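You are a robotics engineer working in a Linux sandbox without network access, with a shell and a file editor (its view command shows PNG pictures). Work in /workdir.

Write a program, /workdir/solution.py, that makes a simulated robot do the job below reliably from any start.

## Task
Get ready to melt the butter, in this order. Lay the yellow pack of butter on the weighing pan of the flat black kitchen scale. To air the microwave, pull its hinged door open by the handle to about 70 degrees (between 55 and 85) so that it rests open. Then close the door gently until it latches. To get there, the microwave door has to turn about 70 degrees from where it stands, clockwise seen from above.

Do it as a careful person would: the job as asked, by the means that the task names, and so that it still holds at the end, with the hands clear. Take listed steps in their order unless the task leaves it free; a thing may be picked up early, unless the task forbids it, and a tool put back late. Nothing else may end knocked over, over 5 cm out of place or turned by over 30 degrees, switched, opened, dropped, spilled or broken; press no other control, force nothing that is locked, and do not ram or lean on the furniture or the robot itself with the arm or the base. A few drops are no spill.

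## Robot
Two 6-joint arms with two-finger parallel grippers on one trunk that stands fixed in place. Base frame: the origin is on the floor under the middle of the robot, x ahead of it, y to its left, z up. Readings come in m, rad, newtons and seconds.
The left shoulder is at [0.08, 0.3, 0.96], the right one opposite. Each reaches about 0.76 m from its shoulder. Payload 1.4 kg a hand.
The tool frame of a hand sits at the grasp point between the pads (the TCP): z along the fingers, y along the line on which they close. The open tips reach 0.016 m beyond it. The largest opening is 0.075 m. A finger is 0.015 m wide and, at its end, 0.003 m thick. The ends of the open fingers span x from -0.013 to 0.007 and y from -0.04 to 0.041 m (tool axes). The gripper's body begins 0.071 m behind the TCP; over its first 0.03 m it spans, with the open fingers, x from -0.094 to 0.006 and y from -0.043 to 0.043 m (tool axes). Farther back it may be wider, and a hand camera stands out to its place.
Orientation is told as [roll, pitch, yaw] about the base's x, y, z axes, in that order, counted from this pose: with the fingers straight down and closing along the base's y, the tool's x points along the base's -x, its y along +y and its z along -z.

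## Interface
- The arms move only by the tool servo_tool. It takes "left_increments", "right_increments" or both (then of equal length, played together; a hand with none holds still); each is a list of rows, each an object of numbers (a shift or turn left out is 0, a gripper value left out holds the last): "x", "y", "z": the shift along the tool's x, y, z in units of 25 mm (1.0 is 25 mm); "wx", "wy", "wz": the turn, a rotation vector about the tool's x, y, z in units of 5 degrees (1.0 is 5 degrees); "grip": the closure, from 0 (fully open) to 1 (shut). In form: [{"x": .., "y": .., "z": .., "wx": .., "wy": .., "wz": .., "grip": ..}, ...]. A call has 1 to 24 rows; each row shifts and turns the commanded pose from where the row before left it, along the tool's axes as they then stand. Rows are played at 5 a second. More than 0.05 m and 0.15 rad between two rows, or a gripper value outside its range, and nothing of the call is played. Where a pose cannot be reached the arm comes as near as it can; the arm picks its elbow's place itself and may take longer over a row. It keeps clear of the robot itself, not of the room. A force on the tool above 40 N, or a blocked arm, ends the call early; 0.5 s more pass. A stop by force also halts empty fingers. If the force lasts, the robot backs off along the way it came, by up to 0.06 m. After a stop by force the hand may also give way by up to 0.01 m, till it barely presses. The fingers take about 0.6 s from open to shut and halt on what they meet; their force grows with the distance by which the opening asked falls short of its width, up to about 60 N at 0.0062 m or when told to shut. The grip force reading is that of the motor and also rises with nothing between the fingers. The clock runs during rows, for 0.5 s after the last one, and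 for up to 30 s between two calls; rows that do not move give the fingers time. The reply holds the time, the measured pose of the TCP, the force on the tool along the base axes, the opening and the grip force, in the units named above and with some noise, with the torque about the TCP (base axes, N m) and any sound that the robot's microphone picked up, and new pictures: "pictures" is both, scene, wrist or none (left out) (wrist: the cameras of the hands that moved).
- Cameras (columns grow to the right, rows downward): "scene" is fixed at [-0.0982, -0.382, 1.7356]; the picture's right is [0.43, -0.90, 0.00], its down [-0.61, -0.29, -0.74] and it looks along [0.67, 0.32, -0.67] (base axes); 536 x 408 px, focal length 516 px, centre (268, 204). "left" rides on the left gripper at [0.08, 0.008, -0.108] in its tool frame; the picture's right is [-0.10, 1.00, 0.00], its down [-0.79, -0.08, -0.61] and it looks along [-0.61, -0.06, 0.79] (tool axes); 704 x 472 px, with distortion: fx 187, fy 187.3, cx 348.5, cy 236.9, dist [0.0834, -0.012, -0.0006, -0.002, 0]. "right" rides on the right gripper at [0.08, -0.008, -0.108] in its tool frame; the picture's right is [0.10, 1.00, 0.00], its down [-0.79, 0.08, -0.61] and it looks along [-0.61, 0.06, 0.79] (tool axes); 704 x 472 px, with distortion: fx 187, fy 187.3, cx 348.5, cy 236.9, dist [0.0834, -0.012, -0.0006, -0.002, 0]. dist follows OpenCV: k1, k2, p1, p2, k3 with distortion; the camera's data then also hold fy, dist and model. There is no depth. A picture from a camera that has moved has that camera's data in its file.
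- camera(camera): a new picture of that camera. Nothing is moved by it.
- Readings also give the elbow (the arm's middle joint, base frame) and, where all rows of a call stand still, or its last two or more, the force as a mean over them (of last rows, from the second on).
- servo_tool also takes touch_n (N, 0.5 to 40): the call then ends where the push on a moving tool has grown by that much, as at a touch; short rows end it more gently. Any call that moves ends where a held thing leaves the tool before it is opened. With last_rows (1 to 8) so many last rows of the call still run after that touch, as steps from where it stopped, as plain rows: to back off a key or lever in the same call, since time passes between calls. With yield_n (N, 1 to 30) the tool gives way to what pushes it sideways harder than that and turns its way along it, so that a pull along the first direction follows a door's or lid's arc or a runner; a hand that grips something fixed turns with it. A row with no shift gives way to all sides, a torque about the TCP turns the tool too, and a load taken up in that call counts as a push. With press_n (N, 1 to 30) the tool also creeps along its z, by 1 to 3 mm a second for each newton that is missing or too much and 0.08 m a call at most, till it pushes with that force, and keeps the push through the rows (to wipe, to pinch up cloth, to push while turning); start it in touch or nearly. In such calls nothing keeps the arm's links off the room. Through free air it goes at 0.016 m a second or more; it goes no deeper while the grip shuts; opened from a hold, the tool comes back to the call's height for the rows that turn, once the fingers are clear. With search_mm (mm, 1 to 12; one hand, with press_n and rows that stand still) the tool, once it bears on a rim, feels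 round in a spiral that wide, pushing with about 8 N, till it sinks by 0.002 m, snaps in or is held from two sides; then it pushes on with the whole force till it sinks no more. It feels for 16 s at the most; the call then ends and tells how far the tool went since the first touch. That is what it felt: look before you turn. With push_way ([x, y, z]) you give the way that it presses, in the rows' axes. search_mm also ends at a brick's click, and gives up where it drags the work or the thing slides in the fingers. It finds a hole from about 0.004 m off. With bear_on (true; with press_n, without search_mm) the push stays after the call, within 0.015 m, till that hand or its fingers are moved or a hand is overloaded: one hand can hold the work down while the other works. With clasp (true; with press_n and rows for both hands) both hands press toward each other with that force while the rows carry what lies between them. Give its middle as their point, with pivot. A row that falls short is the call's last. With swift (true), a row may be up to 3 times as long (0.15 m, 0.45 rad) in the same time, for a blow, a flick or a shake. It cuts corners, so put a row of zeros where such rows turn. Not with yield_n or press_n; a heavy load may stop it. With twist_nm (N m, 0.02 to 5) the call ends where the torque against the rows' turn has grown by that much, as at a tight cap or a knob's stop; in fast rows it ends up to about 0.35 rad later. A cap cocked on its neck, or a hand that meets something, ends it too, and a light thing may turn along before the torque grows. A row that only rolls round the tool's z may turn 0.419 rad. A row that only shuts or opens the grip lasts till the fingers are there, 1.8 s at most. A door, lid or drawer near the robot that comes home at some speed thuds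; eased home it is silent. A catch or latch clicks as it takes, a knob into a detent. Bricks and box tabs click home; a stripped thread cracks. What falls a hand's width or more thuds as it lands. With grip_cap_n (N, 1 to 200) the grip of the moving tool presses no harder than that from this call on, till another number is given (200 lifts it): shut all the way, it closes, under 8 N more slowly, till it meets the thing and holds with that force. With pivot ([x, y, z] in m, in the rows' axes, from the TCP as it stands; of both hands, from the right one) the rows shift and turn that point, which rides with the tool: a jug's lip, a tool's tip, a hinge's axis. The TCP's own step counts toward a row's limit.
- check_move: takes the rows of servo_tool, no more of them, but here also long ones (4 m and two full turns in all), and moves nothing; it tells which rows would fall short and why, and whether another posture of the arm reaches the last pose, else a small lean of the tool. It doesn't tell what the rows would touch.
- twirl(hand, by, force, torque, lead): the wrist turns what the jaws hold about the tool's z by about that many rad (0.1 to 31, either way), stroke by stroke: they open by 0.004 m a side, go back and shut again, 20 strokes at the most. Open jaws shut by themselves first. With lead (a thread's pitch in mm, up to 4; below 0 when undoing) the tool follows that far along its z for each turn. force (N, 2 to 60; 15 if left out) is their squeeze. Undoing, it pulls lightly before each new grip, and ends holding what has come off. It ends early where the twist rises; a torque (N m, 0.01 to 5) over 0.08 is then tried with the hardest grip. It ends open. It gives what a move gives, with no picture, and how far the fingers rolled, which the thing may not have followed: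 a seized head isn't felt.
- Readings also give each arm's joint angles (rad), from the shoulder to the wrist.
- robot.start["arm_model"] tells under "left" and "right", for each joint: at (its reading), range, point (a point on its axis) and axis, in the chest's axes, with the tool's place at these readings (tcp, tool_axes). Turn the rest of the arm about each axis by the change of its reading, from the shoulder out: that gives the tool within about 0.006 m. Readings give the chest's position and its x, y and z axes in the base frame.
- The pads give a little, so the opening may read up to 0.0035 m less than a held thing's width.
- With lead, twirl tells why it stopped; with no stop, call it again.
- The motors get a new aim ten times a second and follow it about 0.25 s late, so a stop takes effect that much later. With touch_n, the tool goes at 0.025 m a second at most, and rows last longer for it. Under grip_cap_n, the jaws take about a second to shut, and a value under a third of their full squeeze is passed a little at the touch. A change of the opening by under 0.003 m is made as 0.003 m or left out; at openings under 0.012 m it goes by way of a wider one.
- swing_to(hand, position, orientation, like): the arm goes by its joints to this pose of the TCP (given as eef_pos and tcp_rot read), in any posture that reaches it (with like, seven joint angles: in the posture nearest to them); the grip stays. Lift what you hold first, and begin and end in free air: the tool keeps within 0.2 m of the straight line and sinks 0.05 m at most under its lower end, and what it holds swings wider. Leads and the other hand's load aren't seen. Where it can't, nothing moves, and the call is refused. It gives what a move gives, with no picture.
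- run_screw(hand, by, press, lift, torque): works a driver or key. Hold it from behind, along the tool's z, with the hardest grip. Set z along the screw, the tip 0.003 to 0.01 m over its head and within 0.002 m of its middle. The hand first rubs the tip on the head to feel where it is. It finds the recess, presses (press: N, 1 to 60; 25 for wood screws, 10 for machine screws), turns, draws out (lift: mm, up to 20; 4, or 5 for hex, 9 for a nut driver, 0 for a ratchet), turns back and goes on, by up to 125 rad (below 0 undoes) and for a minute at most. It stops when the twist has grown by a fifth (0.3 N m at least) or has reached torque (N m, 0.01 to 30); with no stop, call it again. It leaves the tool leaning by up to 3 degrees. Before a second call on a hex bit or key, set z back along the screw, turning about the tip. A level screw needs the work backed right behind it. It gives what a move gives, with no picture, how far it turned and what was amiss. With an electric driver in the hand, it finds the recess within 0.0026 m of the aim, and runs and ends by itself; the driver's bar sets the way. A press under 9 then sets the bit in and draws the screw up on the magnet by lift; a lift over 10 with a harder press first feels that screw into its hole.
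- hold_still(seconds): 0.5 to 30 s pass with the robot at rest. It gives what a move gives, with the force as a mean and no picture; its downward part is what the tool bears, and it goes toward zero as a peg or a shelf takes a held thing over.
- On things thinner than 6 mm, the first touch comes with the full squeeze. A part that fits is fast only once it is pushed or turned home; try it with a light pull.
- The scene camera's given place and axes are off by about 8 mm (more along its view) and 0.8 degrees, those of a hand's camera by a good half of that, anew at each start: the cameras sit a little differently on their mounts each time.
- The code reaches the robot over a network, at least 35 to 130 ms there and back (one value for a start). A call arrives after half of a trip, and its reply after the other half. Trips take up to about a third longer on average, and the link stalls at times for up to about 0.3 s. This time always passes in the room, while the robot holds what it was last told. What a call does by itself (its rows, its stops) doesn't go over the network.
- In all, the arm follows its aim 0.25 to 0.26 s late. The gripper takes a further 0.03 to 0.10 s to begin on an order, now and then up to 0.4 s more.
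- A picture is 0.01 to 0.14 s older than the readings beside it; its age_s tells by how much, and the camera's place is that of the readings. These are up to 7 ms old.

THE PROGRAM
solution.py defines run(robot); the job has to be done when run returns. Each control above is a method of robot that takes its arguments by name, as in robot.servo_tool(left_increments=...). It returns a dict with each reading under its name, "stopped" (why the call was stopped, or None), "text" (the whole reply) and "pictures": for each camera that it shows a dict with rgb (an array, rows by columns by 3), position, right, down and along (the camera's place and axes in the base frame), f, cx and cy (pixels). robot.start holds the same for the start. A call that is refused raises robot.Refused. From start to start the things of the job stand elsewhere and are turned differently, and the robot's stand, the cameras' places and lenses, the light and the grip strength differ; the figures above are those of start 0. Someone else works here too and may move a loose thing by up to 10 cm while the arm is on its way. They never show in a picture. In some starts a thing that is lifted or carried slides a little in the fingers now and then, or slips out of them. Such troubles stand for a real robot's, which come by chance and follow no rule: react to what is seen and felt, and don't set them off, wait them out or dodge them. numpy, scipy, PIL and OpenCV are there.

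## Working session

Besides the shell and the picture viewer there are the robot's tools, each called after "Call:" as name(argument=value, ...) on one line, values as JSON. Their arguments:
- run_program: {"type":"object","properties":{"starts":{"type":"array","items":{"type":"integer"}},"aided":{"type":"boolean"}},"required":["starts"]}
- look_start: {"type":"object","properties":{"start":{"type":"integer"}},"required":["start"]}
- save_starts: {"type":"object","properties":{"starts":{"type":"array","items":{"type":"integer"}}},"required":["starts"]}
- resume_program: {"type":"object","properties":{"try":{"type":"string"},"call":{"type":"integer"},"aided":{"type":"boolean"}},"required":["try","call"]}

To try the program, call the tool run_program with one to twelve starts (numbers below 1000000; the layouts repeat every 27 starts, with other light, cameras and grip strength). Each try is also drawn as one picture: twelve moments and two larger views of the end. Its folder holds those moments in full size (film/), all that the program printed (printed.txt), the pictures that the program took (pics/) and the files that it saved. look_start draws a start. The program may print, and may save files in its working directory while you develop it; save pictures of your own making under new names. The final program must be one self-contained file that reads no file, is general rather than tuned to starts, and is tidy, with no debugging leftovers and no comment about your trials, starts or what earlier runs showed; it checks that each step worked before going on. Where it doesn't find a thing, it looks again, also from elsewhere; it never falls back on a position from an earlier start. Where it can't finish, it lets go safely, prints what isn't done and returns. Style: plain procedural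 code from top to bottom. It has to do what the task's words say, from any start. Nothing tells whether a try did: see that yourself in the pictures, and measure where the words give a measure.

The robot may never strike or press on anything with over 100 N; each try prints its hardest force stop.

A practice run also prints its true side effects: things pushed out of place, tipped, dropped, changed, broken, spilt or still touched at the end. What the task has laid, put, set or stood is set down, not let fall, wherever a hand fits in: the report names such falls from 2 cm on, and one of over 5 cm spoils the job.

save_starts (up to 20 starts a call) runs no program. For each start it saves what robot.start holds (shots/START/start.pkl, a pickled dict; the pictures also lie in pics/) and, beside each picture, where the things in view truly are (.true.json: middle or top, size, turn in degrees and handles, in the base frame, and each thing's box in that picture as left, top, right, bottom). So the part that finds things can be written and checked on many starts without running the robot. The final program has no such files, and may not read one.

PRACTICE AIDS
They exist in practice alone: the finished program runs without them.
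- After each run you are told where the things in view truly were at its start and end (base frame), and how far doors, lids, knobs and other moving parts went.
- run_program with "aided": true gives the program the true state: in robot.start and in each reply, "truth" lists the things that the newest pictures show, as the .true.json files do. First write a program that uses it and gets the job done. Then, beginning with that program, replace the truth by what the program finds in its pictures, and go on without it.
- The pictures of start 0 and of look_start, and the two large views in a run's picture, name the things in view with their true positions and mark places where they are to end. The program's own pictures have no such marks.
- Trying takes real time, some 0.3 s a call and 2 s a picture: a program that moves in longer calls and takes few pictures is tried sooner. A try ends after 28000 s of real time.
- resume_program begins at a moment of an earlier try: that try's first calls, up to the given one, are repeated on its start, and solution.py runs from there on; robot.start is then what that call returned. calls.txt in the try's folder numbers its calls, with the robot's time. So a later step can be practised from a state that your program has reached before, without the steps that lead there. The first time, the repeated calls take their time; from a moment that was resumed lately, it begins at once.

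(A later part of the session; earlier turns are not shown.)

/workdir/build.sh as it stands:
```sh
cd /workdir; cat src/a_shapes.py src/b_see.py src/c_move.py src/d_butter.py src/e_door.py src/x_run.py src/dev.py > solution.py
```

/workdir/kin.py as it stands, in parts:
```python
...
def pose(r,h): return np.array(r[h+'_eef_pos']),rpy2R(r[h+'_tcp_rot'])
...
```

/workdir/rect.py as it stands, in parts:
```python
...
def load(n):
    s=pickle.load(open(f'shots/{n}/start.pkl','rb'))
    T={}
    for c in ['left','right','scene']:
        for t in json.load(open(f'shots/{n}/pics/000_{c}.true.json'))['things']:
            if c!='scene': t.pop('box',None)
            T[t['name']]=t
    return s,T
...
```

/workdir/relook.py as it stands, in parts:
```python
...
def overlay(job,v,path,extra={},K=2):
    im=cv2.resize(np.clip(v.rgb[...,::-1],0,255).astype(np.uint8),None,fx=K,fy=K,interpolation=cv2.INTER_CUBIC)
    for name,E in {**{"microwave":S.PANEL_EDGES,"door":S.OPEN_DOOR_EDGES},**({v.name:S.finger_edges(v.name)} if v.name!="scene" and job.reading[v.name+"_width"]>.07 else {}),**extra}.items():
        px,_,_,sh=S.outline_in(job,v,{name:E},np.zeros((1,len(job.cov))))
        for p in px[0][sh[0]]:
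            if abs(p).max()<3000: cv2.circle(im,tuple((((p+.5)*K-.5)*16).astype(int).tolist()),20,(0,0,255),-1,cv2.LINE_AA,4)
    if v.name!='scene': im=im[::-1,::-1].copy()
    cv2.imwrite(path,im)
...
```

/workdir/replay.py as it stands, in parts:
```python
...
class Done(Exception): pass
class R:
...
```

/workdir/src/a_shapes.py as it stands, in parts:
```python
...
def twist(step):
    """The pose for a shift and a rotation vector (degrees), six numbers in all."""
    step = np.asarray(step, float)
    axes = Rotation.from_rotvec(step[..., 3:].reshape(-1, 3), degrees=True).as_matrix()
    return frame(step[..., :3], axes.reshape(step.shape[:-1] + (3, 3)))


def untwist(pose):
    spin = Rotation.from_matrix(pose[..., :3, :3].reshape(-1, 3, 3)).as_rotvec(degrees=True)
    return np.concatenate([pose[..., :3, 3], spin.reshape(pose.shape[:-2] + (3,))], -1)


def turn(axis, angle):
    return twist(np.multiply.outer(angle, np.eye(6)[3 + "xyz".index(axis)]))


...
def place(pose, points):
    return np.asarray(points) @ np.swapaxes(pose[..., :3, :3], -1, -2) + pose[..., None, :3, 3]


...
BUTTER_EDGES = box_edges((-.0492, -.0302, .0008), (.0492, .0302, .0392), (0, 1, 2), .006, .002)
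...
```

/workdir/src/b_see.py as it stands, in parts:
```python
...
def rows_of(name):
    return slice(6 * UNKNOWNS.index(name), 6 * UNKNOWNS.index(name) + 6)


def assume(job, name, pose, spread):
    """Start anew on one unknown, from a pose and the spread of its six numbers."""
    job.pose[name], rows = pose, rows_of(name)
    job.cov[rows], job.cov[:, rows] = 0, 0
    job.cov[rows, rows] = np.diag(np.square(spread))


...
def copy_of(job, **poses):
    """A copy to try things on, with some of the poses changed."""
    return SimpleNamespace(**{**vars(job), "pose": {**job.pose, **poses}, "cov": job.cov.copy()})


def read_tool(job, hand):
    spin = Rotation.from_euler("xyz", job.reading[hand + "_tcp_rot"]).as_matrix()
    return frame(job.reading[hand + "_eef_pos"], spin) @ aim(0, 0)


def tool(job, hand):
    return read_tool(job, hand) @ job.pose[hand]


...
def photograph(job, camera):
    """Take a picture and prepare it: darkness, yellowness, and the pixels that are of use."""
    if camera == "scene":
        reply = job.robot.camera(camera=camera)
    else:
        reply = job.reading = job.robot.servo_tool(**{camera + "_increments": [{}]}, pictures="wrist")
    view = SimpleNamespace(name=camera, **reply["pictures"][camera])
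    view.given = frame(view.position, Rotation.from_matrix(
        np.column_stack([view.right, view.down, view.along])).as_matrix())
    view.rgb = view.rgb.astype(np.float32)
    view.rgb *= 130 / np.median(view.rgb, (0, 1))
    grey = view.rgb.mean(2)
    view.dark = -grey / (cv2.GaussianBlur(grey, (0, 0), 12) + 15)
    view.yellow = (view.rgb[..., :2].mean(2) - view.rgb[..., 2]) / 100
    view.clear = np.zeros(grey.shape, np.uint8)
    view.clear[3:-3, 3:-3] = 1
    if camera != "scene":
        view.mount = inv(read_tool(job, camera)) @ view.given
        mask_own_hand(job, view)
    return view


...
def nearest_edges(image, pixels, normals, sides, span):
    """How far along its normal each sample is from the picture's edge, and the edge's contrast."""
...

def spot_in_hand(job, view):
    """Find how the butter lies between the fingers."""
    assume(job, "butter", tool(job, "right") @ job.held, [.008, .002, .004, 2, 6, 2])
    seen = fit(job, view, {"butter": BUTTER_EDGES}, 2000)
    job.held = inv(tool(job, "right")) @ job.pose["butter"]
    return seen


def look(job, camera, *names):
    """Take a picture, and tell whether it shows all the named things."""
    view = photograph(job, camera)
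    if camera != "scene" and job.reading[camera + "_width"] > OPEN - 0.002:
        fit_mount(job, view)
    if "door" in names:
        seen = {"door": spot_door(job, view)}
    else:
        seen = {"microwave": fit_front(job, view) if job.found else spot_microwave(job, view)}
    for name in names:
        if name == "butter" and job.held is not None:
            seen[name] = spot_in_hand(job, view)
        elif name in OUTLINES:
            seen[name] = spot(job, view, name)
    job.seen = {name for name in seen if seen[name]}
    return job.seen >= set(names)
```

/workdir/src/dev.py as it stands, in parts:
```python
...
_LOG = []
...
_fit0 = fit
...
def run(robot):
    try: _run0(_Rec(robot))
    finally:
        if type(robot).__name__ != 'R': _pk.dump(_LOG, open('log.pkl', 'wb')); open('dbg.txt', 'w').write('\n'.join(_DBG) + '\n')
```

View /workdir/tmp/m.png

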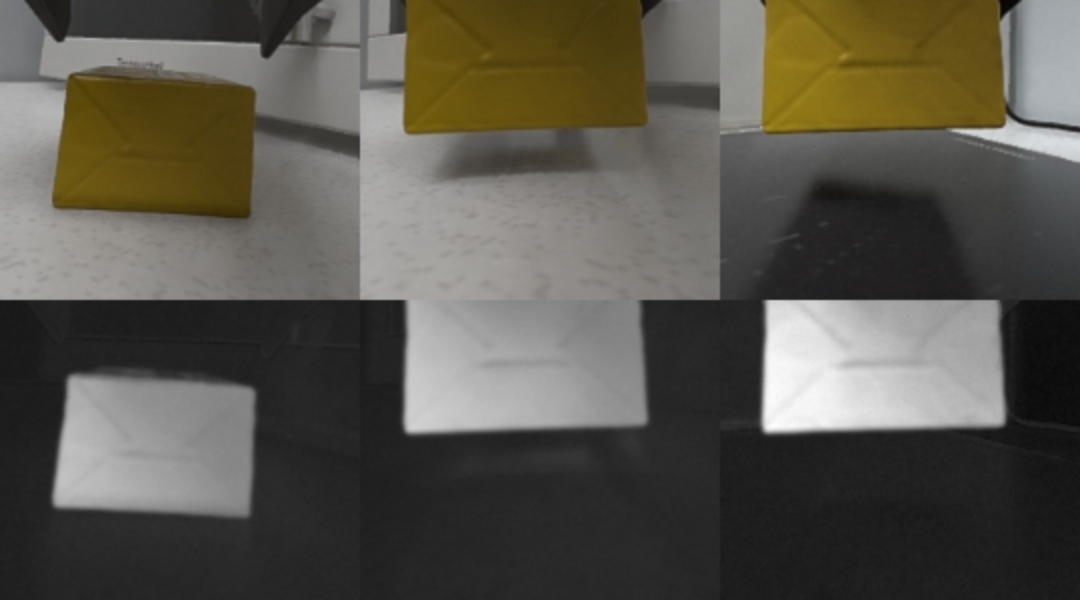

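```bash
cd /workdir && cat > t32.py <<'E'
import pickle,sys,numpy as np,solution as S,types
from numpy.linalg import inv
log=pickle.load(open(f'runs/{sys.argv[1]}/log.pkl','rb'));a,b=map(int,sys.argv[2:4])
rd=lambda r,h:S.read_tool(types.SimpleNamespace(reading=r),h)
C={h:rd(log[0][2],h) for h in('left','right')}
for i,(k,kw,r) in enumerate(log):
    if k!='servo_tool': continue
    h='left' if 'left_increments' in kw else 'right'
    for row in kw[h+'_increments']: C[h]=C[h]@S.twist(np.array([row.get(x,0) for x in('x','y','z','wx','wy','wz')])*([.025]*3+[5]*3))
    T=rd(r,h)
    if a<=i<=b and 'pictures' not in kw: print(i,h[0],len(kw[h+'_increments']),((C[h]-T)[:3,3]*1000).round(),(C[h][:3,:3]@S.untwist(inv(T)@C[h])[3:]).round(1),r[h+'_force'],r[h+'_moment'],r[h+'_width'])
E
python t32.py 011_start24 1 100 | sed 's/  */ /g' | awk 'NR%1==0' | head -80
```

```text
1 r 6 [1. 1. 4.] [ 0.2 -0.7 0. ] [-0.6, -0.4, -2.8] [0.01, -0.02, 0.03] 0.075
2 r 16 [ 1. -0. -0.] [-0.2 -0.5 0.3] [2.9, 0.6, 4.9] [0.04, 0.13, 0.0] 0.075
4 r 9 [2. 0. 1.] [0. 0.3 0.3] [-2.9, 1.7, -4.6] [-0.01, -0.06, -0.06] 0.075
6 r 10 [ 3. 3. -3.] [0.1 0. 0.7] [-11.2, 1.9, -4.7] [0.04, 0.0, -0.05] 0.075
8 r 5 [ 4. 2. -3.] [ 0.1 -0.4 0.2] [-4.0, -0.1, -2.1] [0.04, 0.08, 0.0] 0.075
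10 r 5 [ 2. 1. -5.] [-0.1 -0. -0.4] [-10.5, 0.1, -2.0] [0.01, 0.02, 0.05] 0.075
11 r 1 [-1. 1. -5.] [-0.1 0.5 -0. ] [0.3, -1.9, 2.1] [0.02, 0.1, 0.09] 0.075
12 r 1 [1. 2. 2.] [-0. -0.3 -0. ] [-5.6, 0.8, -1.7] [-0.09, -0.02, -0.05] 0.075
13 r 1 [1. 2. 4.] [ 0.2 -0.5 0. ] [-7.3, 0.0, -2.2] [0.0, -0.06, 0.02] 0.075
14 r 3 [1. 1. 4.] [-0. -0.5 -0. ] [-1.2, -0.3, -0.2] [-0.01, -0.1, 0.02] 0.064
15 r 3 [ 9. 2. 15.] [-0.1 -2.9 0.1] [-6.4, 0.4, -3.9] [0.0, -0.04, 0.02] 0.0638
16 r 2 [12. 1. 18.] [ 0.1 -4.3 0.1] [-8.3, 0.3, -4.9] [-0.05, -0.11, -0.03] 0.0638
17 r 1 [14. -0. 20.] [ 0.1 -5. -0. ] [2.3, 0.1, 0.2] [-0.07, 0.12, 0.03] 0.0638
19 r 16 [ 5. -0. 20.] [-0.5 -3.8 0.6] [6.2, -2.1, -0.4] [-0.02, 0.09, 0.02] 0.0638
20 r 2 [ 6. -0. 27.] [-1. -4.1 0.7] [2.7, -1.1, -3.8] [-0.03, 0.03, 0.0] 0.0638
21 r 1 [ 5. -1. 23.] [-1.1 -3.7 0.5] [6.2, -2.5, -2.4] [0.04, 0.02, 0.02] 0.0638
23 r 3 [ 5. -2. 20.] [-0.8 -3.5 -0.1] [6.1, -2.0, -0.9] [0.0, 0.04, 0.06] 0.0638
25 r 6 [ 6. -1. 17.] [-0.4 -3.2 0. ] [5.5, -2.8, -0.2] [-0.03, 0.08, 0.02] 0.0638
26 r 1 [ 6. -1. 15.] [-0. -3. 0.3] [4.5, -0.5, -0.4] [-0.03, 0.07, 0.04] 0.0638
27 r 3 [ 3. -2. 12.] [-0.3 -2. -0.1] [0.2, -1.3, -1.4] [-0.01, 0.06, 0.02] 0.075
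28 r 8 [-2. -0. 9.] [-0.2 -1.2 0.2] [-1.0, 1.1, -3.1] [-0.09, -0.04, -0.08] 0.075
31 r 15 [ 3. 1. -1.] [-0.1 -0.1 -0.1] [-6.6, -4.7, -0.5] [0.0, 0.11, 0.07] 0.075
32 r 2 [ 2. 1. -1.] [ 0.2 0.1 -0.2] [-4.2, -2.2, -0.7] [-0.05, 0.05, 0.02] 0.075
34 r 3 [ 2. 1. -3.] [ 0.1 0.3 -0.1] [-3.3, -0.4, -0.5] [-0.02, 0.02, 0.03] 0.0328
35 r 5 [ 3. -0. -5.] [0.1 0.7 0.1] [-7.3, -2.0, -1.2] [0.04, -0.06, -0.06] 0.0328
37 r 3 [ 3. 0. -6.] [0.2 0.7 0.1] [-5.5, -1.6, -1.5] [-0.02, -0.05, -0.03] 0.0328
38 r 5 [ 3. -0. -7.] [0.3 1.1 0.3] [-4.1, -0.6, -1.6] [-0.02, -0.13, -0.07] 0.0328
39 r 3 [ 2. 1. -6.] [0. 0.5 0. ] [-8.4, -2.4, -0.7] [-0.08, -0.23, -0.01] 0.0115
40 r 20 [-3. 9. -4.] [-0.6 0.7 0.6] [-5.1, -4.9, 0.7] [0.15, -0.13, -0.15] 0.0111
41 r 12 [-6. 12. -3.] [-1.3 1. 0.7] [3.6, -1.0, -1.1] [0.19, -0.16, -0.09] 0.0113
42 r 3 [ 0. -0. -4.] [-0.4 0.3 -0.2] [-6.0, -4.3, -1.5] [0.06, -0.05, 0.04] 0.0342
43 r 10 [-3. -2. 7.] [ 0.3 -0.7 -0.1] [4.3, 5.0, 0.7] [0.03, 0.06, 0.07] 0.0342
44 r 3 [-3. -1. 8.] [ 0.4 -0.6 -0. ] [2.6, 2.6, -0.5] [0.07, -0.03, 0.02] 0.0748
46 r 18 [-2. -0. 4.] [-0.2 -0.4 0.1] [0.6, 0.9, -3.3] [0.01, -0.09, -0.08] 0.0748
47 l 18 [ 2. -4. 2.] [ 0.2 -0.9 -0.7] [-4.4, 2.6, 0.4] [-0.01, 0.11, 0.03] 0.075
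48 l 1 [ 1. -4. 1.] [ 0.2 -0.9 -0.6] [-5.0, 1.7, 0.4] [-0.02, 0.05, 0.07] 0.075
50 l 3 [ 0. -4. 0.] [ 0.1 -0.4 -0.5] [-3.3, 1.6, 0.6] [-0.01, 0.0, 0.08] 0.0342
51 l 8 [-0. -3. -4.] [ 0.6 0.1 -0.6] [-8.1, 3.4, -0.7] [-0.03, -0.06, 0.05] 0.0342
52 l 1 [-1. -3. -9.] [ 0.7 0.8 -0.6] [-5.4, 1.7, 0.8] [-0.09, -0.07, 0.08] 0.0342
53 l 1 [-1. -1. -8.] [ 0.4 0.4 -0.4] [-6.3, 2.4, 0.7] [-0.04, 0.01, 0.02] 0.0342
55 l 3 [-1. -2. -8.] [ 0.5 0.5 -0.5] [-1.8, 0.4, 1.2] [-0.04, 0.02, 0.02] 0.0342
56 l 5 [ 1. -3. -6.] [0.2 0.2 0.1] [-8.2, 4.2, 0.1] [-0.03, -0.07, -0.04] 0.0342
57 l 1 [ 1. -2. -5.] [0. 0.3 0.3] [-2.1, 1.7, 0.0] [-0.02, -0.02, -0.06] 0.0342
58 l 3 [ 1. -2. -6.] [0.1 0.4 0.4] [-3.5, 2.6, 1.1] [0.11, 0.11, -0.15] 0.0118
59 l 24 [ 3. 9. -5.] [0.5 0.4 1.3] [-2.2, -1.5, 0.3] [-0.06, 0.04, -0.17] 0.0118
60 l 9 [ 5. 10. -6.] [ 0.6 -0. 2. ] [-3.3, -1.1, 1.1] [-0.05, 0.18, -0.24] 0.0118
61 l 15 [ 5. 13. -7.] [ 1. -0.4 2.2] [-7.1, -2.3, 0.0] [-0.13, 0.06, -0.19] 0.0115
62 l 3 [ 2. 3. -5.] [ 0.6 -0.2 0.5] [-5.2, -0.3, 0.3] [-0.06, 0.06, -0.08] 0.0336
63 l 9 [-3. 1. 7.] [ 0.7 -1.3 -0.3] [5.9, 1.4, -1.3] [-0.05, 0.08, 0.08] 0.0336
64 l 3 [-2. 1. 7.] [ 0.6 -1. 0.2] [3.1, 0.5, -0.8] [-0.05, 0.08, 0.01] 0.075
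68 l 3 [-4. 0. 7.] [-0.2 -0.7 -0.2] [6.1, 1.4, -1.0] [0.0, -0.05, -0.01] 0.075
70 l 3 [-3. 1. 6.] [ 0. -0.5 0.1] [4.1, 1.1, -1.2] [0.02, -0.02, 0.02] 0.0338
71 l 6 [ 1. -1. -4.] [-0.6 0.8 0.4] [-10.6, -0.8, -0.1] [0.05, -0.15, -0.05] 0.0338
72 l 2 [ 1. -1. -5.] [-0.6 0.5 0.2] [-9.5, -0.7, 0.3] [0.07, -0.1, -0.02] 0.0338
74 l 3 [ 0. -1. -5.] [-0.5 0.6 0.3] [-6.5, -0.4, -0.2] [0.03, -0.1, -0.02] 0.0338
75 l 5 [ 1. -1. -5.] [-0.3 0.5 0.3] [-8.7, -1.5, -0.2] [0.04, -0.09, -0.07] 0.0338
76 l 3 [ 0. -1. -4.] [-0.6 0.7 0.2] [-8.8, -0.4, -0.9] [0.12, -0.24, 0.0] 0.0118
77 l 24 [-0. -5. 1.] [-1.6 0.5 -0.2] [-3.6, 1.0, -0.7] [0.32, -0.22, 0.14] 0.0115
78 l 8 [ 0. -3. 1.] [-1.9 0.6 0.1] [-0.8, 1.5, -1.1] [0.14, -0.29, -0.05] 0.0113
79 l 10 [-1. -5. 4.] [-2.8 0.9 0. ] [-8.5, 2.9, -0.2] [0.48, -0.33, 0.13] 0.0113
80 l 3 [-1. -6. 4.] [-3. 1.1 -0.1] [-0.1, 0.5, 0.6] [0.05, 0.03, 0.01] 0.0342
81 l 9 [-3. 2. 6.] [-3.4 0.2 -0.2] [6.8, -2.8, -0.1] [0.04, 0.07, 0.03] 0.0342
82 l 3 [-2. 2. 7.] [-3.4 0.1 -0.3] [3.1, -0.5, -1.3] [0.01, -0.02, -0.01] 0.075
84 l 18 [-7. -5. -6.] [-2.7 1.5 0.2] [2.4, -2.1, 0.6] [-0.07, 0.01, -0.05] 0.075
85 l 1 [-8. -5. -6.] [-2.6 1.8 0.5] [1.5, -0.4, 0.9] [-0.08, -0.04, 0.0] 0.075
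86 r 18 [ 1. 1. -3.] [-0.2 -0. -0.2] [-1.4, -1.1, 0.9] [-0.04, 0.08, -0.01] 0.0748
88 r 3 [ 0. 1. -3.] [-0.3 0. -0.2] [-3.7, -1.2, -0.5] [-0.02, 0.02, -0.02] 0.0338
89 r 6 [ 3. -0. -6.] [-0.9 0.4 0.1] [-7.0, -4.6, -2.2] [0.13, -0.04, -0.02] 0.0338
90 r 1 [ 3. -1. -6.] [-0.8 0.5 -0. ] [-2.6, -1.2, -0.2] [-0.02, 0.03, -0.04] 0.0338
92 r 3 [ 2. -1. -6.] [-0.8 0.5 -0. ] [-3.8, -2.4, 0.8] [0.01, 0.02, -0.02] 0.0338
93 r 5 [ 3. -1. -6.] [-0.7 0.5 -0.3] [-6.7, -4.0, -1.2] [0.08, -0.08, -0.06] 0.0338
94 r 3 [ 3. -1. -4.] [-0.4 0.2 -0.3] [-4.9, -3.1, -0.2] [0.14, 0.0, -0.02] 0.0115
95 r 20 [ 3. -3. -1.] [ 0.5 -0.4 -0.5] [-11.0, -4.3, -1.6] [0.02, -0.19, 0.12] 0.0113
96 r 12 [ 4. -4. 0.] [ 1.6 -0.6 -0.5] [-11.2, -2.3, -1.4] [-0.18, -0.26, 0.05] 0.0113
97 r 3 [ 3. -5. -4.] [ 0.4 0. -0.5] [-6.7, -2.0, -1.1] [-0.06, -0.05, 0.01] 0.0342
98 r 9 [-3. -1. 7.] [ 0.5 -1. -0.2] [6.2, 1.0, 0.5] [-0.07, 0.09, 0.07] 0.0342
99 r 3 [-3. -1. 7.] [ 0.4 -0.7 -0.2] [4.0, 0.8, -1.7] [0.01, 0.03, 0.05] 0.075
```

```bash
cd /workdir && python t32.py 012_start3 10 20 | sed 's/  */ /g'; python t32.py 012_start3 133 143 | sed 's/  */ /g'; python - <<'E'
import pickle
log=pickle.load(open('runs/012_start3/log.pkl','rb'))
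print(log[14][2]['text'][:900]); print([ (i,[x['now'] for x in log[i][2]['truth'] if x['name']=='microwave door']) for i in (131,144)]); print(log[140][2]['left_joint angles'],log[141][2]['left_joint angles'])
E
for r in 011_start14 011_start18 011_start8 011_start2 010_start0 010_start22; do echo $r; python t32.py $r 1 200 | awk '$NF<0.015 && $NF>0.005 {l=$0} $NF>0.03&&l {print l; l=""}' | sed 's/  */ /g' | cut -c1-100; done
```

```text
10 r 18 [1. 1. 2.] [-0.1 -0.5 -0.1] [-15.6, -6.8, 0.1] [0.02, -0.08, 0.06] 0.0
11 r 1 [-0. 1. -1.] [ 0.1 -0.3 0.1] [-10.4, -4.0, 0.3] [0.02, -0.05, 0.07] 0.0
13 r 2 [0. 0. 1.] [ 0.1 -0.7 0. ] [2.3, -0.9, 0.9] [-0.02, 0.14, 0.11] 0.0
14 r 21 [-15. -2. 10.] [-5. 7.9 1.1] [6.9, 1.2, 2.8] [-0.05, 0.07, 0.0] 0.0
15 r 4 [-7. 1. 43.] [-2.8 3.7 1.3] [-0.4, -1.6, -0.1] [0.09, -0.13, 0.01] 0.0
17 r 15 [-1. 1. 60.] [-0.5 -0.4 0.6] [-8.9, -4.9, -2.5] [0.07, -0.11, -0.03] 0.0
18 r 3 [-1. -1. 78.] [ 0.9 -2. 0.3] [8.2, 3.3, 1.1] [0.0, 0.04, -0.02] 0.0
19 r 3 [-1. -2. 79.] [ 1. -2.2 0.1] [3.9, 2.9, -0.3] [-0.02, 0.03, 0.03] 0.0
20 r 3 [-2. -3. 75.] [ 0.6 -1.8 -0. ] [3.7, 2.7, 0.7] [-0.04, 0.01, -0.02] 0.0746
133 l 5 [ 1. -3. -7.] [0.1 0.7 0.1] [-8.2, 3.7, 0.0] [-0.06, -0.1, -0.02] 0.0343
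134 l 1 [ 1. -2. -6.] [-0. 0.6 0.2] [-4.4, 1.4, 0.8] [0.05, 0.01, 0.03] 0.0343
135 l 3 [ 1. -1. -7.] [0.3 0.3 0.4] [-4.0, 1.9, 0.4] [-0.04, 0.1, 0.03] 0.0112
136 l 24 [-2. 5. -5.] [ 0.7 0.2 -0.6] [-0.9, -2.4, 0.3] [-0.13, 0.18, -0.16] 0.0112
137 l 9 [ 3. 15. -5.] [ 0.7 -0. 1.4] [-10.6, -3.5, 0.7] [0.09, 0.03, -0.19] 0.0112
138 l 15 [ 3. 24. -4.] [ 0.9 -0.5 1.7] [-1.4, -5.5, -0.2] [-0.09, 0.24, -0.12] 0.0112
139 l 3 [ 3. 30. -3.] [ 1. -1. 2.2] [5.0, -6.1, 1.3] [-0.04, 0.58, -0.15] 0.0112
140 l 3 [ 2. 35. -2.] [ 1.2 -1.4 2.4] [1.2, -7.9, 0.4] [-0.14, 0.45, -0.12] 0.0112
141 l 3 [-0. -2. -2.] [ 0.3 -0.6 -0.5] [0.1, 1.1, 0.4] [-0.03, 0.1, 0.04] 0.0343
142 l 9 [-2. 3. 7.] [ 0.6 -1.6 -0. ] [8.3, 1.1, -1.7] [-0.06, 0.13, 0.02] 0.0343
143 l 3 [-3. 4. 8.] [ 0.7 -1.9 -0. ] [-1.2, -0.3, 0.0] [0.01, 0.04, 0.01] 0.0749
time: 80.9
left_eef_pos: [0.397, 0.3001, 0.8849]
left_tcp_rot: [-0.009, 0.0, -0.002]
left_force: [-0.6, 0.6, 0.2]
left_moment: [-0.01, 0.0, 0.03]
left_width: 0.0749
left_grip_force: 0.0
left_joint angles: [-0.003, 0.466, 0.0, 1.628, 1.047, 1.562, -0.005]
left_elbow: [0.199, 0.3009, 1.1959]
right_eef_pos: [0.6796, -0.0771, 0.9585]
right_tcp_rot: [1.435, -0.077, -1.752]
right_force: [6.9, 1.2, 2.8]
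right_moment: [-0.05, 0.07, 0.0]
right_width: 0.0
right_grip_force: 33.1
right_joint angles: [0.438, 0.831, 0.0, 1.574, -0.668, 2.196, 1.592]
right_elbow: [0.2549, -0.2089, 1.1378]
right joints allow a turn about the tool's z of: [0.349, -3.665]
chest position: [0.0001, 0.0002, 0.9599]
chest axes: [[1.0, 0.0, 0.0], [0.0, 1.0, 0.0], [0.0, 0.0, 1.0]]
[(131, [26.8]), (144, [76.4])]
[-0.087, 0.874, 0.0, 1.178, -0.456, 0.773, -0.023] [-0.143, 0.874, 0.0, 1.182, -0.463, 0.768, -0.042]
011_start14
44 r 13 [-1. 15. -8.] [0.2 0.4 1.9] [-3.5, -5.3, 0.2] [-0.06, 0.25, -0.36] 0.0116
62 l 13 [5. 4. 8.] [-3.1 1. 1.6] [-8.2, 1.1, -2.2] [0.33, -0.71, -0.17] 0.0118
80 l 9 [ 4. 1. -9.] [ 3.1 -0.9 0.4] [-7.0, 3.6, -0.3] [-0.74, -0.04, 0.09] 0.0112
97 r 13 [ 2. -9. 3.] [-0.4 0.1 -1.9] [-8.5, -2.5, -2.1] [0.16, -0.13, 0.15] 0.0115
011_start18
64 r 10 [-2. 5. -1.] [-0.4 0.6 0.4] [-1.2, -4.1, -0.3] [0.08, -0.03, -0.19] 0.0118
82 l 13 [2. 9. 7.] [ 1.7 -1.6 1.2] [9.1, -4.6, -2.0] [-0.3, 0.19, -0.11] 0.0115
101 l 10 [ 2. -3. -8.] [-0.2 0.9 -0.7] [-6.5, 5.4, 0.5] [0.07, -0.13, 0.18] 0.0118
119 r 12 [ 6. 2. -6.] [ 1.5 -0.2 0.8] [-8.5, -1.7, 0.4] [-0.23, -0.14, 0.14] 0.0112
011_start8
52 r 12 [-0. 8. -2.] [-0.3 0.6 1. ] [-3.0, -5.0, 0.0] [0.0, -0.12, -0.18] 0.0114
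68 l 19 [ 6. 16. -1.] [-1.4 1.2 3.9] [-0.3, -1.5, 1.1] [0.28, -0.24, -0.33] 0.0118
86 l 10 [ 1. -0. -16.] [ 3.5 0.7 -0.1] [-5.9, 5.2, 0.5] [-0.43, -0.12, 0.08] 0.0114
102 r 12 [ 5. -4. 2.] [-0.3 -0.6 0.2] [-15.5, -0.9, -2.9] [0.03, -0.45, 0.2] 0.0112
011_start2
86 r 12 [180. -57. 9.] [ -0.3 -28.5 25.1] [-1.5, -3.8, 0.1] [0.08, 0.02, -0.32] 0.0113
104 l 3 [ 5. 22. 4.] [ 0.9 -0.9 3.1] [5.5, -5.4, -1.7] [-0.15, 0.15, -0.22] 0.0113
123 l 10 [ -2. -5. -13.] [ 1.2 1.7 -1.2] [-6.1, 5.6, 0.6] [-0.02, -0.09, 0.21] 0.0112
140 r 12 [234. -22. 65.] [ 0.9 -29.4 25.1] [-12.0, -2.2, -1.1] [0.23, -0.17, 0.2] 0.0111
010_start0
46 r 11 [-10. 7. -8.] [-0.3 1.1 -1.7] [2.6, -4.7, 0.5] [-0.08, 0.34, -0.24] 0.011
65 l 12 [ 7. 11. -1.] [-1.3 0.9 2.5] [-5.2, -0.7, -0.5] [0.17, -0.46, -0.19] 0.0116
83 l 10 [14. -2. 2.] [-0.2 0.7 2.4] [-9.1, 7.1, 0.4] [-0.06, 0.02, 0.16] 0.0119
99 r 11 [10. 6. 2.] [ 0.4 -1.2 2.6] [-15.0, -1.9, -0.4] [0.22, -0.28, 0.21] 0.0113
010_start22
41 r 15 [-14. 14. 12.] [-2.1 -6.4 3. ] [-11.3, -7.1, -3.5] [0.5, -0.23, -0.14] 0.0118
58 l 15 [ 3. 18. -10.] [-0.8 1.9 2.2] [-10.0, -4.0, -0.1] [0.05, -0.13, -0.21] 0.0112
76 l 10 [-1. -4. -7.] [ 0.8 0.2 -0.6] [-10.2, 5.0, -0.4] [-0.11, -0.07, 0.05] 0.0118
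92 r 15 [ 4. -7. 9.] [-2.9 -6.6 0.7] [-7.2, -0.3, 0.9] [0.2, -0.05, 0.21] 0.0118
```

```bash
cd /workdir && python - <<'E'
import pickle,glob,re,collections
log=pickle.load(open('runs/011_start2/log.pkl','rb'))
for i in (19,20):
    r=log[i][2];print(i,r['stopped'],[l for l in r['text'].split('\n') if not re.match(r'(left|right)_|time|chest',l)],[k for k in r if not re.match(r'(left|right)_',k)])
c=collections.Counter();ex={}
for f in sorted(glob.glob('runs/*/log.pkl')):
    if int(f[5:8])<9: continue
    for k,kw,r in pickle.load(open(f,'rb')):
        for l in r.get('text','').split('\n'):
            if not re.match(r'(left|right)_|time|chest',l): key=re.sub(r'-?[\d.]+','N',l)[:60];c[key]+=1;ex[key]=(f[5:16],l[:260],r.get('stopped'))
for k,v in c.most_common(): print(v,ex[k])
E
python t32.py 011_start2 17 29 | sed 's/  */ /g'
```

```text
19 None ["right hand out of reach, approached as far as the arm can: row 9 (row 9: the arm can't take that pose from this posture; short by 0.008 m and 0.052 rad)", "right joints allow a turn about the tool's z of: [1.745, 0.0]"] ['stopped', 'text', 'time', 'right hand out of reach, approached as far as the arm can', "right joints allow a turn about the tool's z of", 'chest position', 'chest axes', 'truth', 'pictures']
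20 None ['right hand out of reach, approached as far as the arm can: row 2 (row 2: the arm is stretched; short by 0.01 m and 0.017 rad)', "right joints allow a turn about the tool's z of: [0.175, 0.0]"] ['stopped', 'text', 'time', 'right hand out of reach, approached as far as the arm can', "right joints allow a turn about the tool's z of", 'chest position', 'chest axes', 'truth', 'pictures']
944 ('012_start3/', "right joints allow a turn about the tool's z of: [2.094, -2.094]", None)
502 ('012_start3/', "left joints allow a turn about the tool's z of: [2.094, -2.269]", None)
69 ('009_start8/', 'stops so far: 3, the hardest at 46 N', None)
16 ('012_start3/', 'taken', None)
14 ('012_start3/', 'heard: click', None)
8 ('011_start2/', 'right hand out of reach, approached as far as the arm can: row 2 (row 2: the arm is stretched; short by 0.009 m and 0.017 rad)', None)
4 ('011_start8/', "left hand out of reach, approached as far as the arm can: row 1 (row 1: the arm can't take that pose from this posture; short by 0.0 m and 0.07 rad)", None)
3 ('009_start8/', 'stopped in row 5 (left hand): the force on the tool passed its limit at 40 N (the readings are from after the stop); the commanded pose is now the measured one', 'stopped in row 5 (left hand): the force on the tool passed its limit at 40 N (the readings are from after the stop); the commanded pose is now the measured one')
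1 ('010_start18', 'the left forearm leant on something, up to 21 N', None)
17 r 1 [ 5. -2. 23.] [-0.3 -3.7 -0.7] [6.8, 3.4, -1.0] [0.02, 0.02, -0.01] 0.0617
19 r 9 [ 60. -20. 18.] [ 0.8 -10.4 4.8] [-16.9, 6.5, 0.9] [-0.57, -1.81, -1.16] 0.0617
20 r 8 [120. -34. 18.] [ 1.5 -17.3 10.1] [-10.8, 7.4, 4.3] [-0.67, -1.98, -1.34] 0.0617
21 r 8 [180. -42. 25.] [ 2.1 -24.3 15.1] [-15.0, 8.3, 5.7] [-0.72, -2.24, -1.49] 0.0617
22 r 8 [238. -45. 40.] [ 2.2 -31.4 19.7] [-15.8, 9.9, 7.8] [-0.92, -2.56, -1.73] 0.0617
23 r 8 [295. -44. 61.] [ 2.3 -38.6 23.9] [-17.5, 11.0, 8.3] [-0.97, -2.91, -1.94] 0.0617
24 r 8 [348. -39. 90.] [ 2.2 -45.8 28.1] [-16.9, 12.2, 9.8] [-1.11, -3.02, -2.08] 0.0617
25 r 18 [306. -36. 106.] [ 2.9 -37.1 19. ] [-3.4, 6.4, 5.8] [0.02, 0.49, 0.02] 0.0619
26 r 3 [294. -27. 96.] [ 1.9 -33.1 20.7] [-4.0, 4.9, 0.0] [-0.28, -0.34, -0.25] 0.0746
27 r 7 [258. -35. 54.] [ 1.4 -29.1 23.8] [5.1, 0.8, 1.8] [-0.03, 0.01, 0.09] 0.0749
29 r 12 [ 318. -134. -69.] [ 1.5 -29.8 24.6] [-2.0, 1.9, -4.2] [-0.06, -0.06, -0.06] 0.0749
```

```bash
cd /workdir && cat relook.py; grep -h "fit right.*butter" runs/009*/dbg.txt runs/01[012]*/dbg.txt | awk '{split($5,a,"/"); if (a[2]>=50 && $4=="ok") h[int(a[1]/a[2]*20)*5]++} END {for (k in h) print k,h[k]}' | sort -n | tr '\n' ';'; grep -n "out of reach" -B3 -A3 runs/011_start8/dbg.txt | cut -c1-140 | head -12;  python t32.py 011_start8 65 72 | sed 's/  */ /g'; python - <<'E'
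import pickle
log=pickle.load(open('/workdir/runs/011_start8/log.pkl','rb'))
print([(i,len(l[1].get('left_increments',[]))) for i,l in enumerate(log) if 'out of reach' in l[2].get('text','')])
E
```

```text
"""re-run only the looks of a logged run (independent of control flow) with the present perception.
usage: relook.py run [from_call]; uses the door angle from the hand when the bar is held"""
import pickle,sys,os
import numpy as np,cv2
import solution as S
def overlay(job,v,path,extra={},K=2):
    im=cv2.resize(np.clip(v.rgb[...,::-1],0,255).astype(np.uint8),None,fx=K,fy=K,interpolation=cv2.INTER_CUBIC)
    for name,E in {**{"microwave":S.PANEL_EDGES,"door":S.OPEN_DOOR_EDGES},**({v.name:S.finger_edges(v.name)} if v.name!="scene" and job.reading[v.name+"_width"]>.07 else {}),**extra}.items():
        px,_,_,sh=S.outline_in(job,v,{name:E},np.zeros((1,len(job.cov))))
        for p in px[0][sh[0]]:
            if abs(p).max()<3000: cv2.circle(im,tuple((((p+.5)*K-.5)*16).astype(int).tolist()),20,(0,0,255),-1,cv2.LINE_AA,4)
    if v.name!='scene': im=im[::-1,::-1].copy()
    cv2.imwrite(path,im)
class R:
    def __init__(s,log): s.log=log;s.i=0;s.start=log[0][2]
    def __getattr__(s,k): return lambda **kw: s.log[s.i][2]
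def go(d,cb=None,quiet=False):
    log=pickle.load(open(d+'/log.pkl','rb'));r=R(log);job=S.new_job(r);S._DBG.clear();S._LOG.clear();S._LOG.append(0)
    views=[];_ph=S.photograph
    def ph(job,c): v=_ph(job,c);views.append(v);return v
    S.photograph=ph
    grip=None
    for i in range(1,len(log)):
        k,kw,rep=log[i];r.i=i;S._LOG.append(0)
        hand='left' if 'left_increments' in kw else 'right'
        if k=='camera' or 'pictures' in kw:
            cam=kw.get('camera',hand)
            if cam=='left' and not hasattr(job,'door_phase'):
                S.fit_mount(job,S.photograph(job,cam));continue
            ok=S.look(job,cam,'door' if hasattr(job,'door_phase') and (cam!='right' or job.reading['right_eef_pos'][0]>0.45) else 'microwave')
            overlay(job,views[-1],'tmp/ov_%s_%03d.png'%(os.path.basename(d),i))
            if cb: cb(job,views[-1],i,ok)
        elif k=='servo_tool':
            before=S.tool(job,hand);job.reading=rep
            di,an=S.apart(before,S.tool(job,hand))
            S.doubt(job,hand,np.sqrt(min(1,di/0.15+an/40))*np.array([.0035]*3+[.6,1,.6]))
            if S.holds_bar(job,hand):
                job.door_phase=1
                p=S.place(np.linalg.inv(S.pose_of(job,'microwave'))@S.tool(job,hand),[(0,0,0)])[0]
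                a=np.degrees(np.arctan2(p[1],p[0])-np.arctan2(S.BAR[1],S.BAR[0]))
                S.assume(job,'door',S.turn('z',a),[0]*5+[1]);S._p('  #%d held: door %.1f radius err %.1f'%(i,-a,1000*(np.hypot(*p[:2])-np.hypot(*S.BAR[:2]))))
    S.photograph=_ph
    if not quiet: print('\n'.join(S._DBG))
if __name__=='__main__':
    for d in sys.argv[1:]: print(d);go(d.rstrip('/'))
70 8;75 6;80 7;85 36;90 21;95 5;100 9;65 l 5 [ 3. -2. -6.] [0.5 0.6 0. ] [-6.0, 4.7, -0.9] [-0.01, -0.05, 0.03] 0.034
66 l 3 [ 4. -0. -6.] [0.5 0.6 0.2] [-5.5, 5.6, 0.6] [0.03, 0.02, 0.01] 0.0118
67 l 24 [11. 21. -3.] [-0.3 1.3 4.7] [1.0, -2.7, -0.1] [0.15, -0.18, -0.21] 0.0118
68 l 19 [ 6. 16. -1.] [-1.4 1.2 3.9] [-0.3, -1.5, 1.1] [0.28, -0.24, -0.33] 0.0118
69 l 3 [ 1. 4. -1.] [-0. 0.7 0.8] [0.5, -0.4, 0.1] [0.05, -0.05, -0.05] 0.0336
70 l 9 [-1. 2. 6.] [-0.5 -0.6 0.2] [5.4, -1.9, -0.3] [0.09, 0.08, -0.04] 0.0336
71 l 3 [-1. 1. 6.] [-0.5 -0.3 0.1] [3.7, -1.8, -0.9] [0.03, 0.03, -0.01] 0.0745
[(87, 3)]
```

```bash
cd /workdir && cat > t33.py <<'E'
"""capture the butter fits of a run (replayed with the solution.py that made it)"""
import sys,pickle,importlib.util,numpy as np
d=sys.argv[1];spec=importlib.util.spec_from_file_location('solution',sys.argv[2]);S=importlib.util.module_from_spec(spec);sys.modules['solution']=S;spec.loader.exec_module(S)
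import replay
S.look=replay._look;S.photograph=replay._ph
out=[];f0=S.fit
def fit(job,view,parts,count=1000):
    if 'butter' in parts:
        j=S.copy_of(job);j.robot=None;j.found=set(j.found);i=len(S._LOG)-1
        if not out or out[-1][0]!=i: out.append((i,j,view,count,[x for x in S._LOG[-1][2].get('truth',[]) if 'butter' in x['name']]))
    return f0(job,view,parts,count)
S.fit=fit
def stop(job): raise replay.Done()
S.air_microwave=stop
try: S.run(replay.R(pickle.load(open(f'runs/{d}/log.pkl','rb'))))
except replay.Done: pass
pickle.dump(out,open(f'tmp/bf_{d}.pkl','wb'));print(d,len(out))
E
cd tmp/src_011 && cat a_shapes.py b_see.py c_move.py d_butter.py e_door.py x_run.py dev.py > ../sol011.py; cd ../..; cp solution.py tmp/sol012.py
(python t33.py 012_start3 tmp/sol012.py; python t33.py 011_start24 tmp/sol011.py;python t33.py 011_start8 tmp/sol011.py ) & (for r in 14 18 2 3; do python t33.py 011_start$r tmp/sol011.py; done); wait
```

```text
011_start14 6
012_start3 24
011_start18 12
011_start24 7
011_start8 10
011_start2 19
Not done: lay the butter on the scale; open the microwave's door; shut the door (the butter lies where the hand cannot take it).
011_start3 6
```

```bash
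cd /workdir && cat > t34.py <<'E'
import pickle,glob,copy,numpy as np,solution as S
from numpy.linalg import inv
rows=[]
for f in sorted(glob.glob('tmp/bf_*.pkl')):
    for i,job,view,count,tr in pickle.load(open(f,'rb')):
        if job.held is not None or count!=1000: continue
        o=[]
        for k in (1,1.6,2.5):
            v=copy.copy(view);v.yellow=view.yellow*k;j=S.copy_of(job);j.rng=np.random.default_rng(0);ok=S._fit0(j,v,{'butter':S.BUTTER_EDGES},count)
            o.append('%s%d/%d'%('' if ok else '!',j.last_fit[1],j.last_fit[0]))
        rows.append(f[10:-4]+' %d '%i+' '.join(o))
print(' | '.join(rows))
E
python t34.py
```

```text
_start14 7 55/64 55/64 55/64 | _start14 9 48/64 60/64 60/64 | _start14 31 57/64 57/64 57/64 | _start18 8 55/64 57/64 57/64 | _start18 10 45/64 48/64 56/64 | _start18 32 56/64 57/64 57/64 | _start18 35 58/64 58/64 58/64 | _start18 37 57/64 57/64 59/64 | _start18 51 58/64 60/64 61/64 | _start2 7 56/64 57/64 58/64 | _start2 10 48/64 55/64 56/64 | _start2 28 !7/48 !7/48 !6/48 | _start2 30 35/44 !30/43 35/44 | _start2 33 !14/64 !15/64 !15/64 | _start2 35 51/64 52/64 52/64 | _start2 38 48/48 48/48 48/48 | _start2 41 53/64 57/64 57/64 | _start2 44 !40/64 50/64 53/64 | _start2 46 !42/64 43/64 50/64 | _start2 48 46/47 46/47 46/47 | _start2 51 55/64 57/64 57/64 | _start2 53 45/64 50/64 56/64 | _start2 72 57/64 58/64 60/64 | _start24 7 58/64 58/64 58/64 | _start24 9 54/61 54/61 55/61 | _start24 29 58/64 58/64 58/64 | _start3 8 !5/64 !6/64 !6/64 | _start3 10 51/64 57/64 60/64 | _start3 13 !11/11 !13/13 !11/11 | _start3 14 !34/53 !34/53 !35/53 | _start3 17 60/64 60/64 60/64 | _start8 8 57/64 57/64 57/64 | _start8 11 !8/64 !8/64 !8/64 | _start8 13 56/57 56/57 56/57 | _start8 17 39/39 39/39 39/39 | _start8 19 57/64 57/64 57/64 | _start8 21 58/64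 58/64 58/64 | _start8 40 57/64 57/64 57/64 | _start3 12 58/64 63/64 64/64 | _start3 16 46/51 46/51 46/51 | _start3 21 58/64 60/64 64/64 | _start3 24 47/64 56/64 56/64 | _start3 38 55/63 54/62 56/63 | _start3 41 58/64 59/64 64/64 | _start3 43 !39/64 44/64 45/64 | _start3 45 !29/64 !29/64 !29/64 | _start3 48 57/64 58/64 63/64 | _start3 52 45/64 45/64 45/64 | _start3 65 56/64 57/64 57/64 | _start3 68 56/64 57/64 59/64 | _start3 70 56/64 57/64 57/64 | _start3 84 56/64 56/64 56/64 | _start3 87 56/64 57/64 59/64 | _start3 89 47/64 47/64 47/64 | _start3 107 56/64 57/64 57/64
```

```bash
cd /workdir && python - <<'E'
import pickle,numpy as np,solution as S
rng=np.random.default_rng(0)
for cam in ('right','scene'):
  out=[]
  for n in range(40):
    rgb=pickle.load(open(f'shots/{n}/start.pkl','rb'))['pictures'][cam]['rgb'].astype(np.float32);rgb*=130/np.median(rgb,(0,1))
    y=(rgb[...,:2].mean(2)-rgb[...,2])/100;H,W=y.shape
    p=rng.uniform((20,20),(W-20,H-20),(2000,2));a=rng.uniform(0,6.3,2000);nn=np.c_[np.cos(a),np.sin(a)]
    off,c=S.nearest_edges(y,p,nn,np.ones(2000),2);out.append([((c*k>.08)&(abs(off)<1.4)).mean() for k in(1,1.6,2,2.5)])
  print(cam,np.median(out,0).round(3),np.max(out,0).round(3))
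E
```

```text
right [0.    0.002 0.004 0.006] [0.007 0.018 0.022 0.062]
scene [0.006 0.01  0.013 0.02 ] [0.012 0.025 0.034 0.046]
```

```bash
cd /workdir && python - <<'E'
p='src/b_see.py';s=open(p).read()
s=s.replace("- view.rgb[..., 2]) / 100","- view.rgb[..., 2]) / 40")
old=s[s.index('def spot_in_hand('):s.index('def look(')]
new='''def spot_in_hand(job, view):
    """Find how the butter lies between the fingers. It may have slid, or swung between the pads."""
    assume(job, "butter", tool(job, "right") @ job.held, [.006, .002, .003, 2, 1, 2])
    swing = untwist(inv(job.held) @ turn("y", 9) @ job.held)
    job.cov[rows_of("butter"), rows_of("butter")] += np.outer(swing, swing)
    seen = fit(job, view, {"butter": BUTTER_EDGES}, 2000)
    job.held = inv(tool(job, "right")) @ job.pose["butter"]
    return seen


'''
s=s.replace(old,new);open(p,'w').write(s)
E
sh build.sh; cat > t35.py <<'E'
import pickle,glob,copy,numpy as np,solution as S,relook
from numpy.linalg import inv
for f in sorted(glob.glob('tmp/bf_*.pkl')):
    for i,job,view,count,tr in pickle.load(open(f,'rb')):
        if job.held is None: continue
        v=copy.copy(view);v.yellow=view.yellow*2.5;j=S.copy_of(job);j.rng=np.random.default_rng(0);ok=S.spot_in_hand(j,v)
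        B=j.pose['butter'];d=inv(job.pose['butter'])@B
        print(f[7:-4],i,'%s%d/%d'%('' if ok else '!',j.last_fit[1],j.last_fit[0]),(S.untwist(d)*([1000]*3+[1]*3)).round(),'mid',S.place(B,[(0,0,.02)])[0].round(3),tr[0]['centre'] if tr else '')
        relook.overlay(j,v,f'tmp/h_{f[7:-4]}_{i}.png',{'butter':S.BUTTER_EDGES})
E
python t35.py
```

```text
011_start14 19 !20/25 [ 0.  0.  0. -0. -0. -0.] mid [ 0.666 -0.209  0.947] [0.658, -0.203, 0.947]
011_start14 25 24/26 [-0.  0. -1.  1.  0. -0.] mid [ 0.592 -0.454  0.966] [0.587, -0.451, 0.968]
011_start18 18 21/24 [ 3.  0. -1.  0. -1.  0.] mid [ 0.564 -0.282  0.943] [0.572, -0.286, 0.939]
011_start18 22 22/26 [ 1. -0. -1. -0. -1. -0.] mid [ 0.524 -0.53   0.97 ] [0.534, -0.527, 0.964]
011_start18 25 22/26 [ 0. -0. -1. -0. -2. -0.] mid [ 0.529 -0.523  0.969] [0.538, -0.522, 0.963]
011_start18 45 36/36 [ 1.  0. -0.  0.  0. -0.] mid [ 0.547 -0.528  0.962] [0.553, -0.529, 0.959]
011_start18 47 36/36 [ 0.  0. -0.  0. -0. -0.] mid [ 0.524 -0.527  0.973] [0.531, -0.527, 0.972]
011_start2 18 31/31 [-0. -0.  2. -0. -2. -0.] mid [ 0.594 -0.222  0.942] [0.592, -0.223, 0.942]
011_start2 61 36/36 [ 1. -0.  1. -5. -1. -1.] mid [ 0.652 -0.215  0.939] [0.651, -0.216, 0.941]
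011_start2 65 35/35 [-0. -0.  1. -1.  0. -0.] mid [ 0.501 -0.428  0.975] [0.5, -0.43, 0.975]
011_start2 67 35/35 [ 0. -0.  0. -0.  0.  0.] mid [ 0.502 -0.43   0.969] [0.502, -0.432, 0.968]
011_start24 18 39/39 [-0.  0.  2.  1.  1.  3.] mid [ 0.625 -0.267  0.943] [0.633, -0.26, 0.943]
011_start24 22 40/40 [ 4. -0. -3. -0. -9.  1.] mid [ 0.557 -0.42   0.968] [0.568, -0.409, 0.973]
011_start24 24 40/40 [ 0. -0.  0.  0. -0.  0.] mid [ 0.557 -0.427  0.97 ] [0.567, -0.417, 0.971]
011_start8 29 51/54 [ 10.   0.  -5.  -1. -15.   0.] mid [ 0.678 -0.17   0.934] [0.68, -0.166, 0.944]
011_start8 34 50/54 [-0. -0.  0.  0.  0.  0.] mid [ 0.556 -0.502  0.972] [0.554, -0.499, 0.988]
012_start3 33 53/56 [  8.   0.  -6.   0. -10.   1.] mid [ 0.709 -0.079  0.936] [0.716, -0.079, 0.942]
012_start3 61 51/55 [  8.   1.  -7.   0. -10.   1.] mid [ 0.708 -0.084  0.936] [0.714, -0.085, 0.943]
012_start3 79 52/54 [ 7.  1. -2. -0. -8.  0.] mid [ 0.71  -0.084  0.938] [0.716, -0.086, 0.942]
012_start3 98 !10/24 [ 0. -0.  0. -0.  0. -0.] mid [ 0.716 -0.088  0.944] [0.717, -0.091, 0.943]
012_start3 102 52/56 [  7.   1.  -4.   5. -10.   1.] mid [ 0.64  -0.426  0.965] [0.647, -0.429, 0.969]
```

```bash
cd /workdir && python - <<'E'
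import cv2,numpy as np
fs=['011_start14_19','011_start8_29','011_start24_22','012_start3_33','012_start3_98','012_start3_102']
ims=[cv2.imread(f'tmp/h_{f}.png')[370:690,500:900] for f in fs]
cv2.imwrite('tmp/m.png',np.vstack([np.hstack(ims[:3]),np.hstack(ims[3:])]))
E
```

```text
(no output)
```

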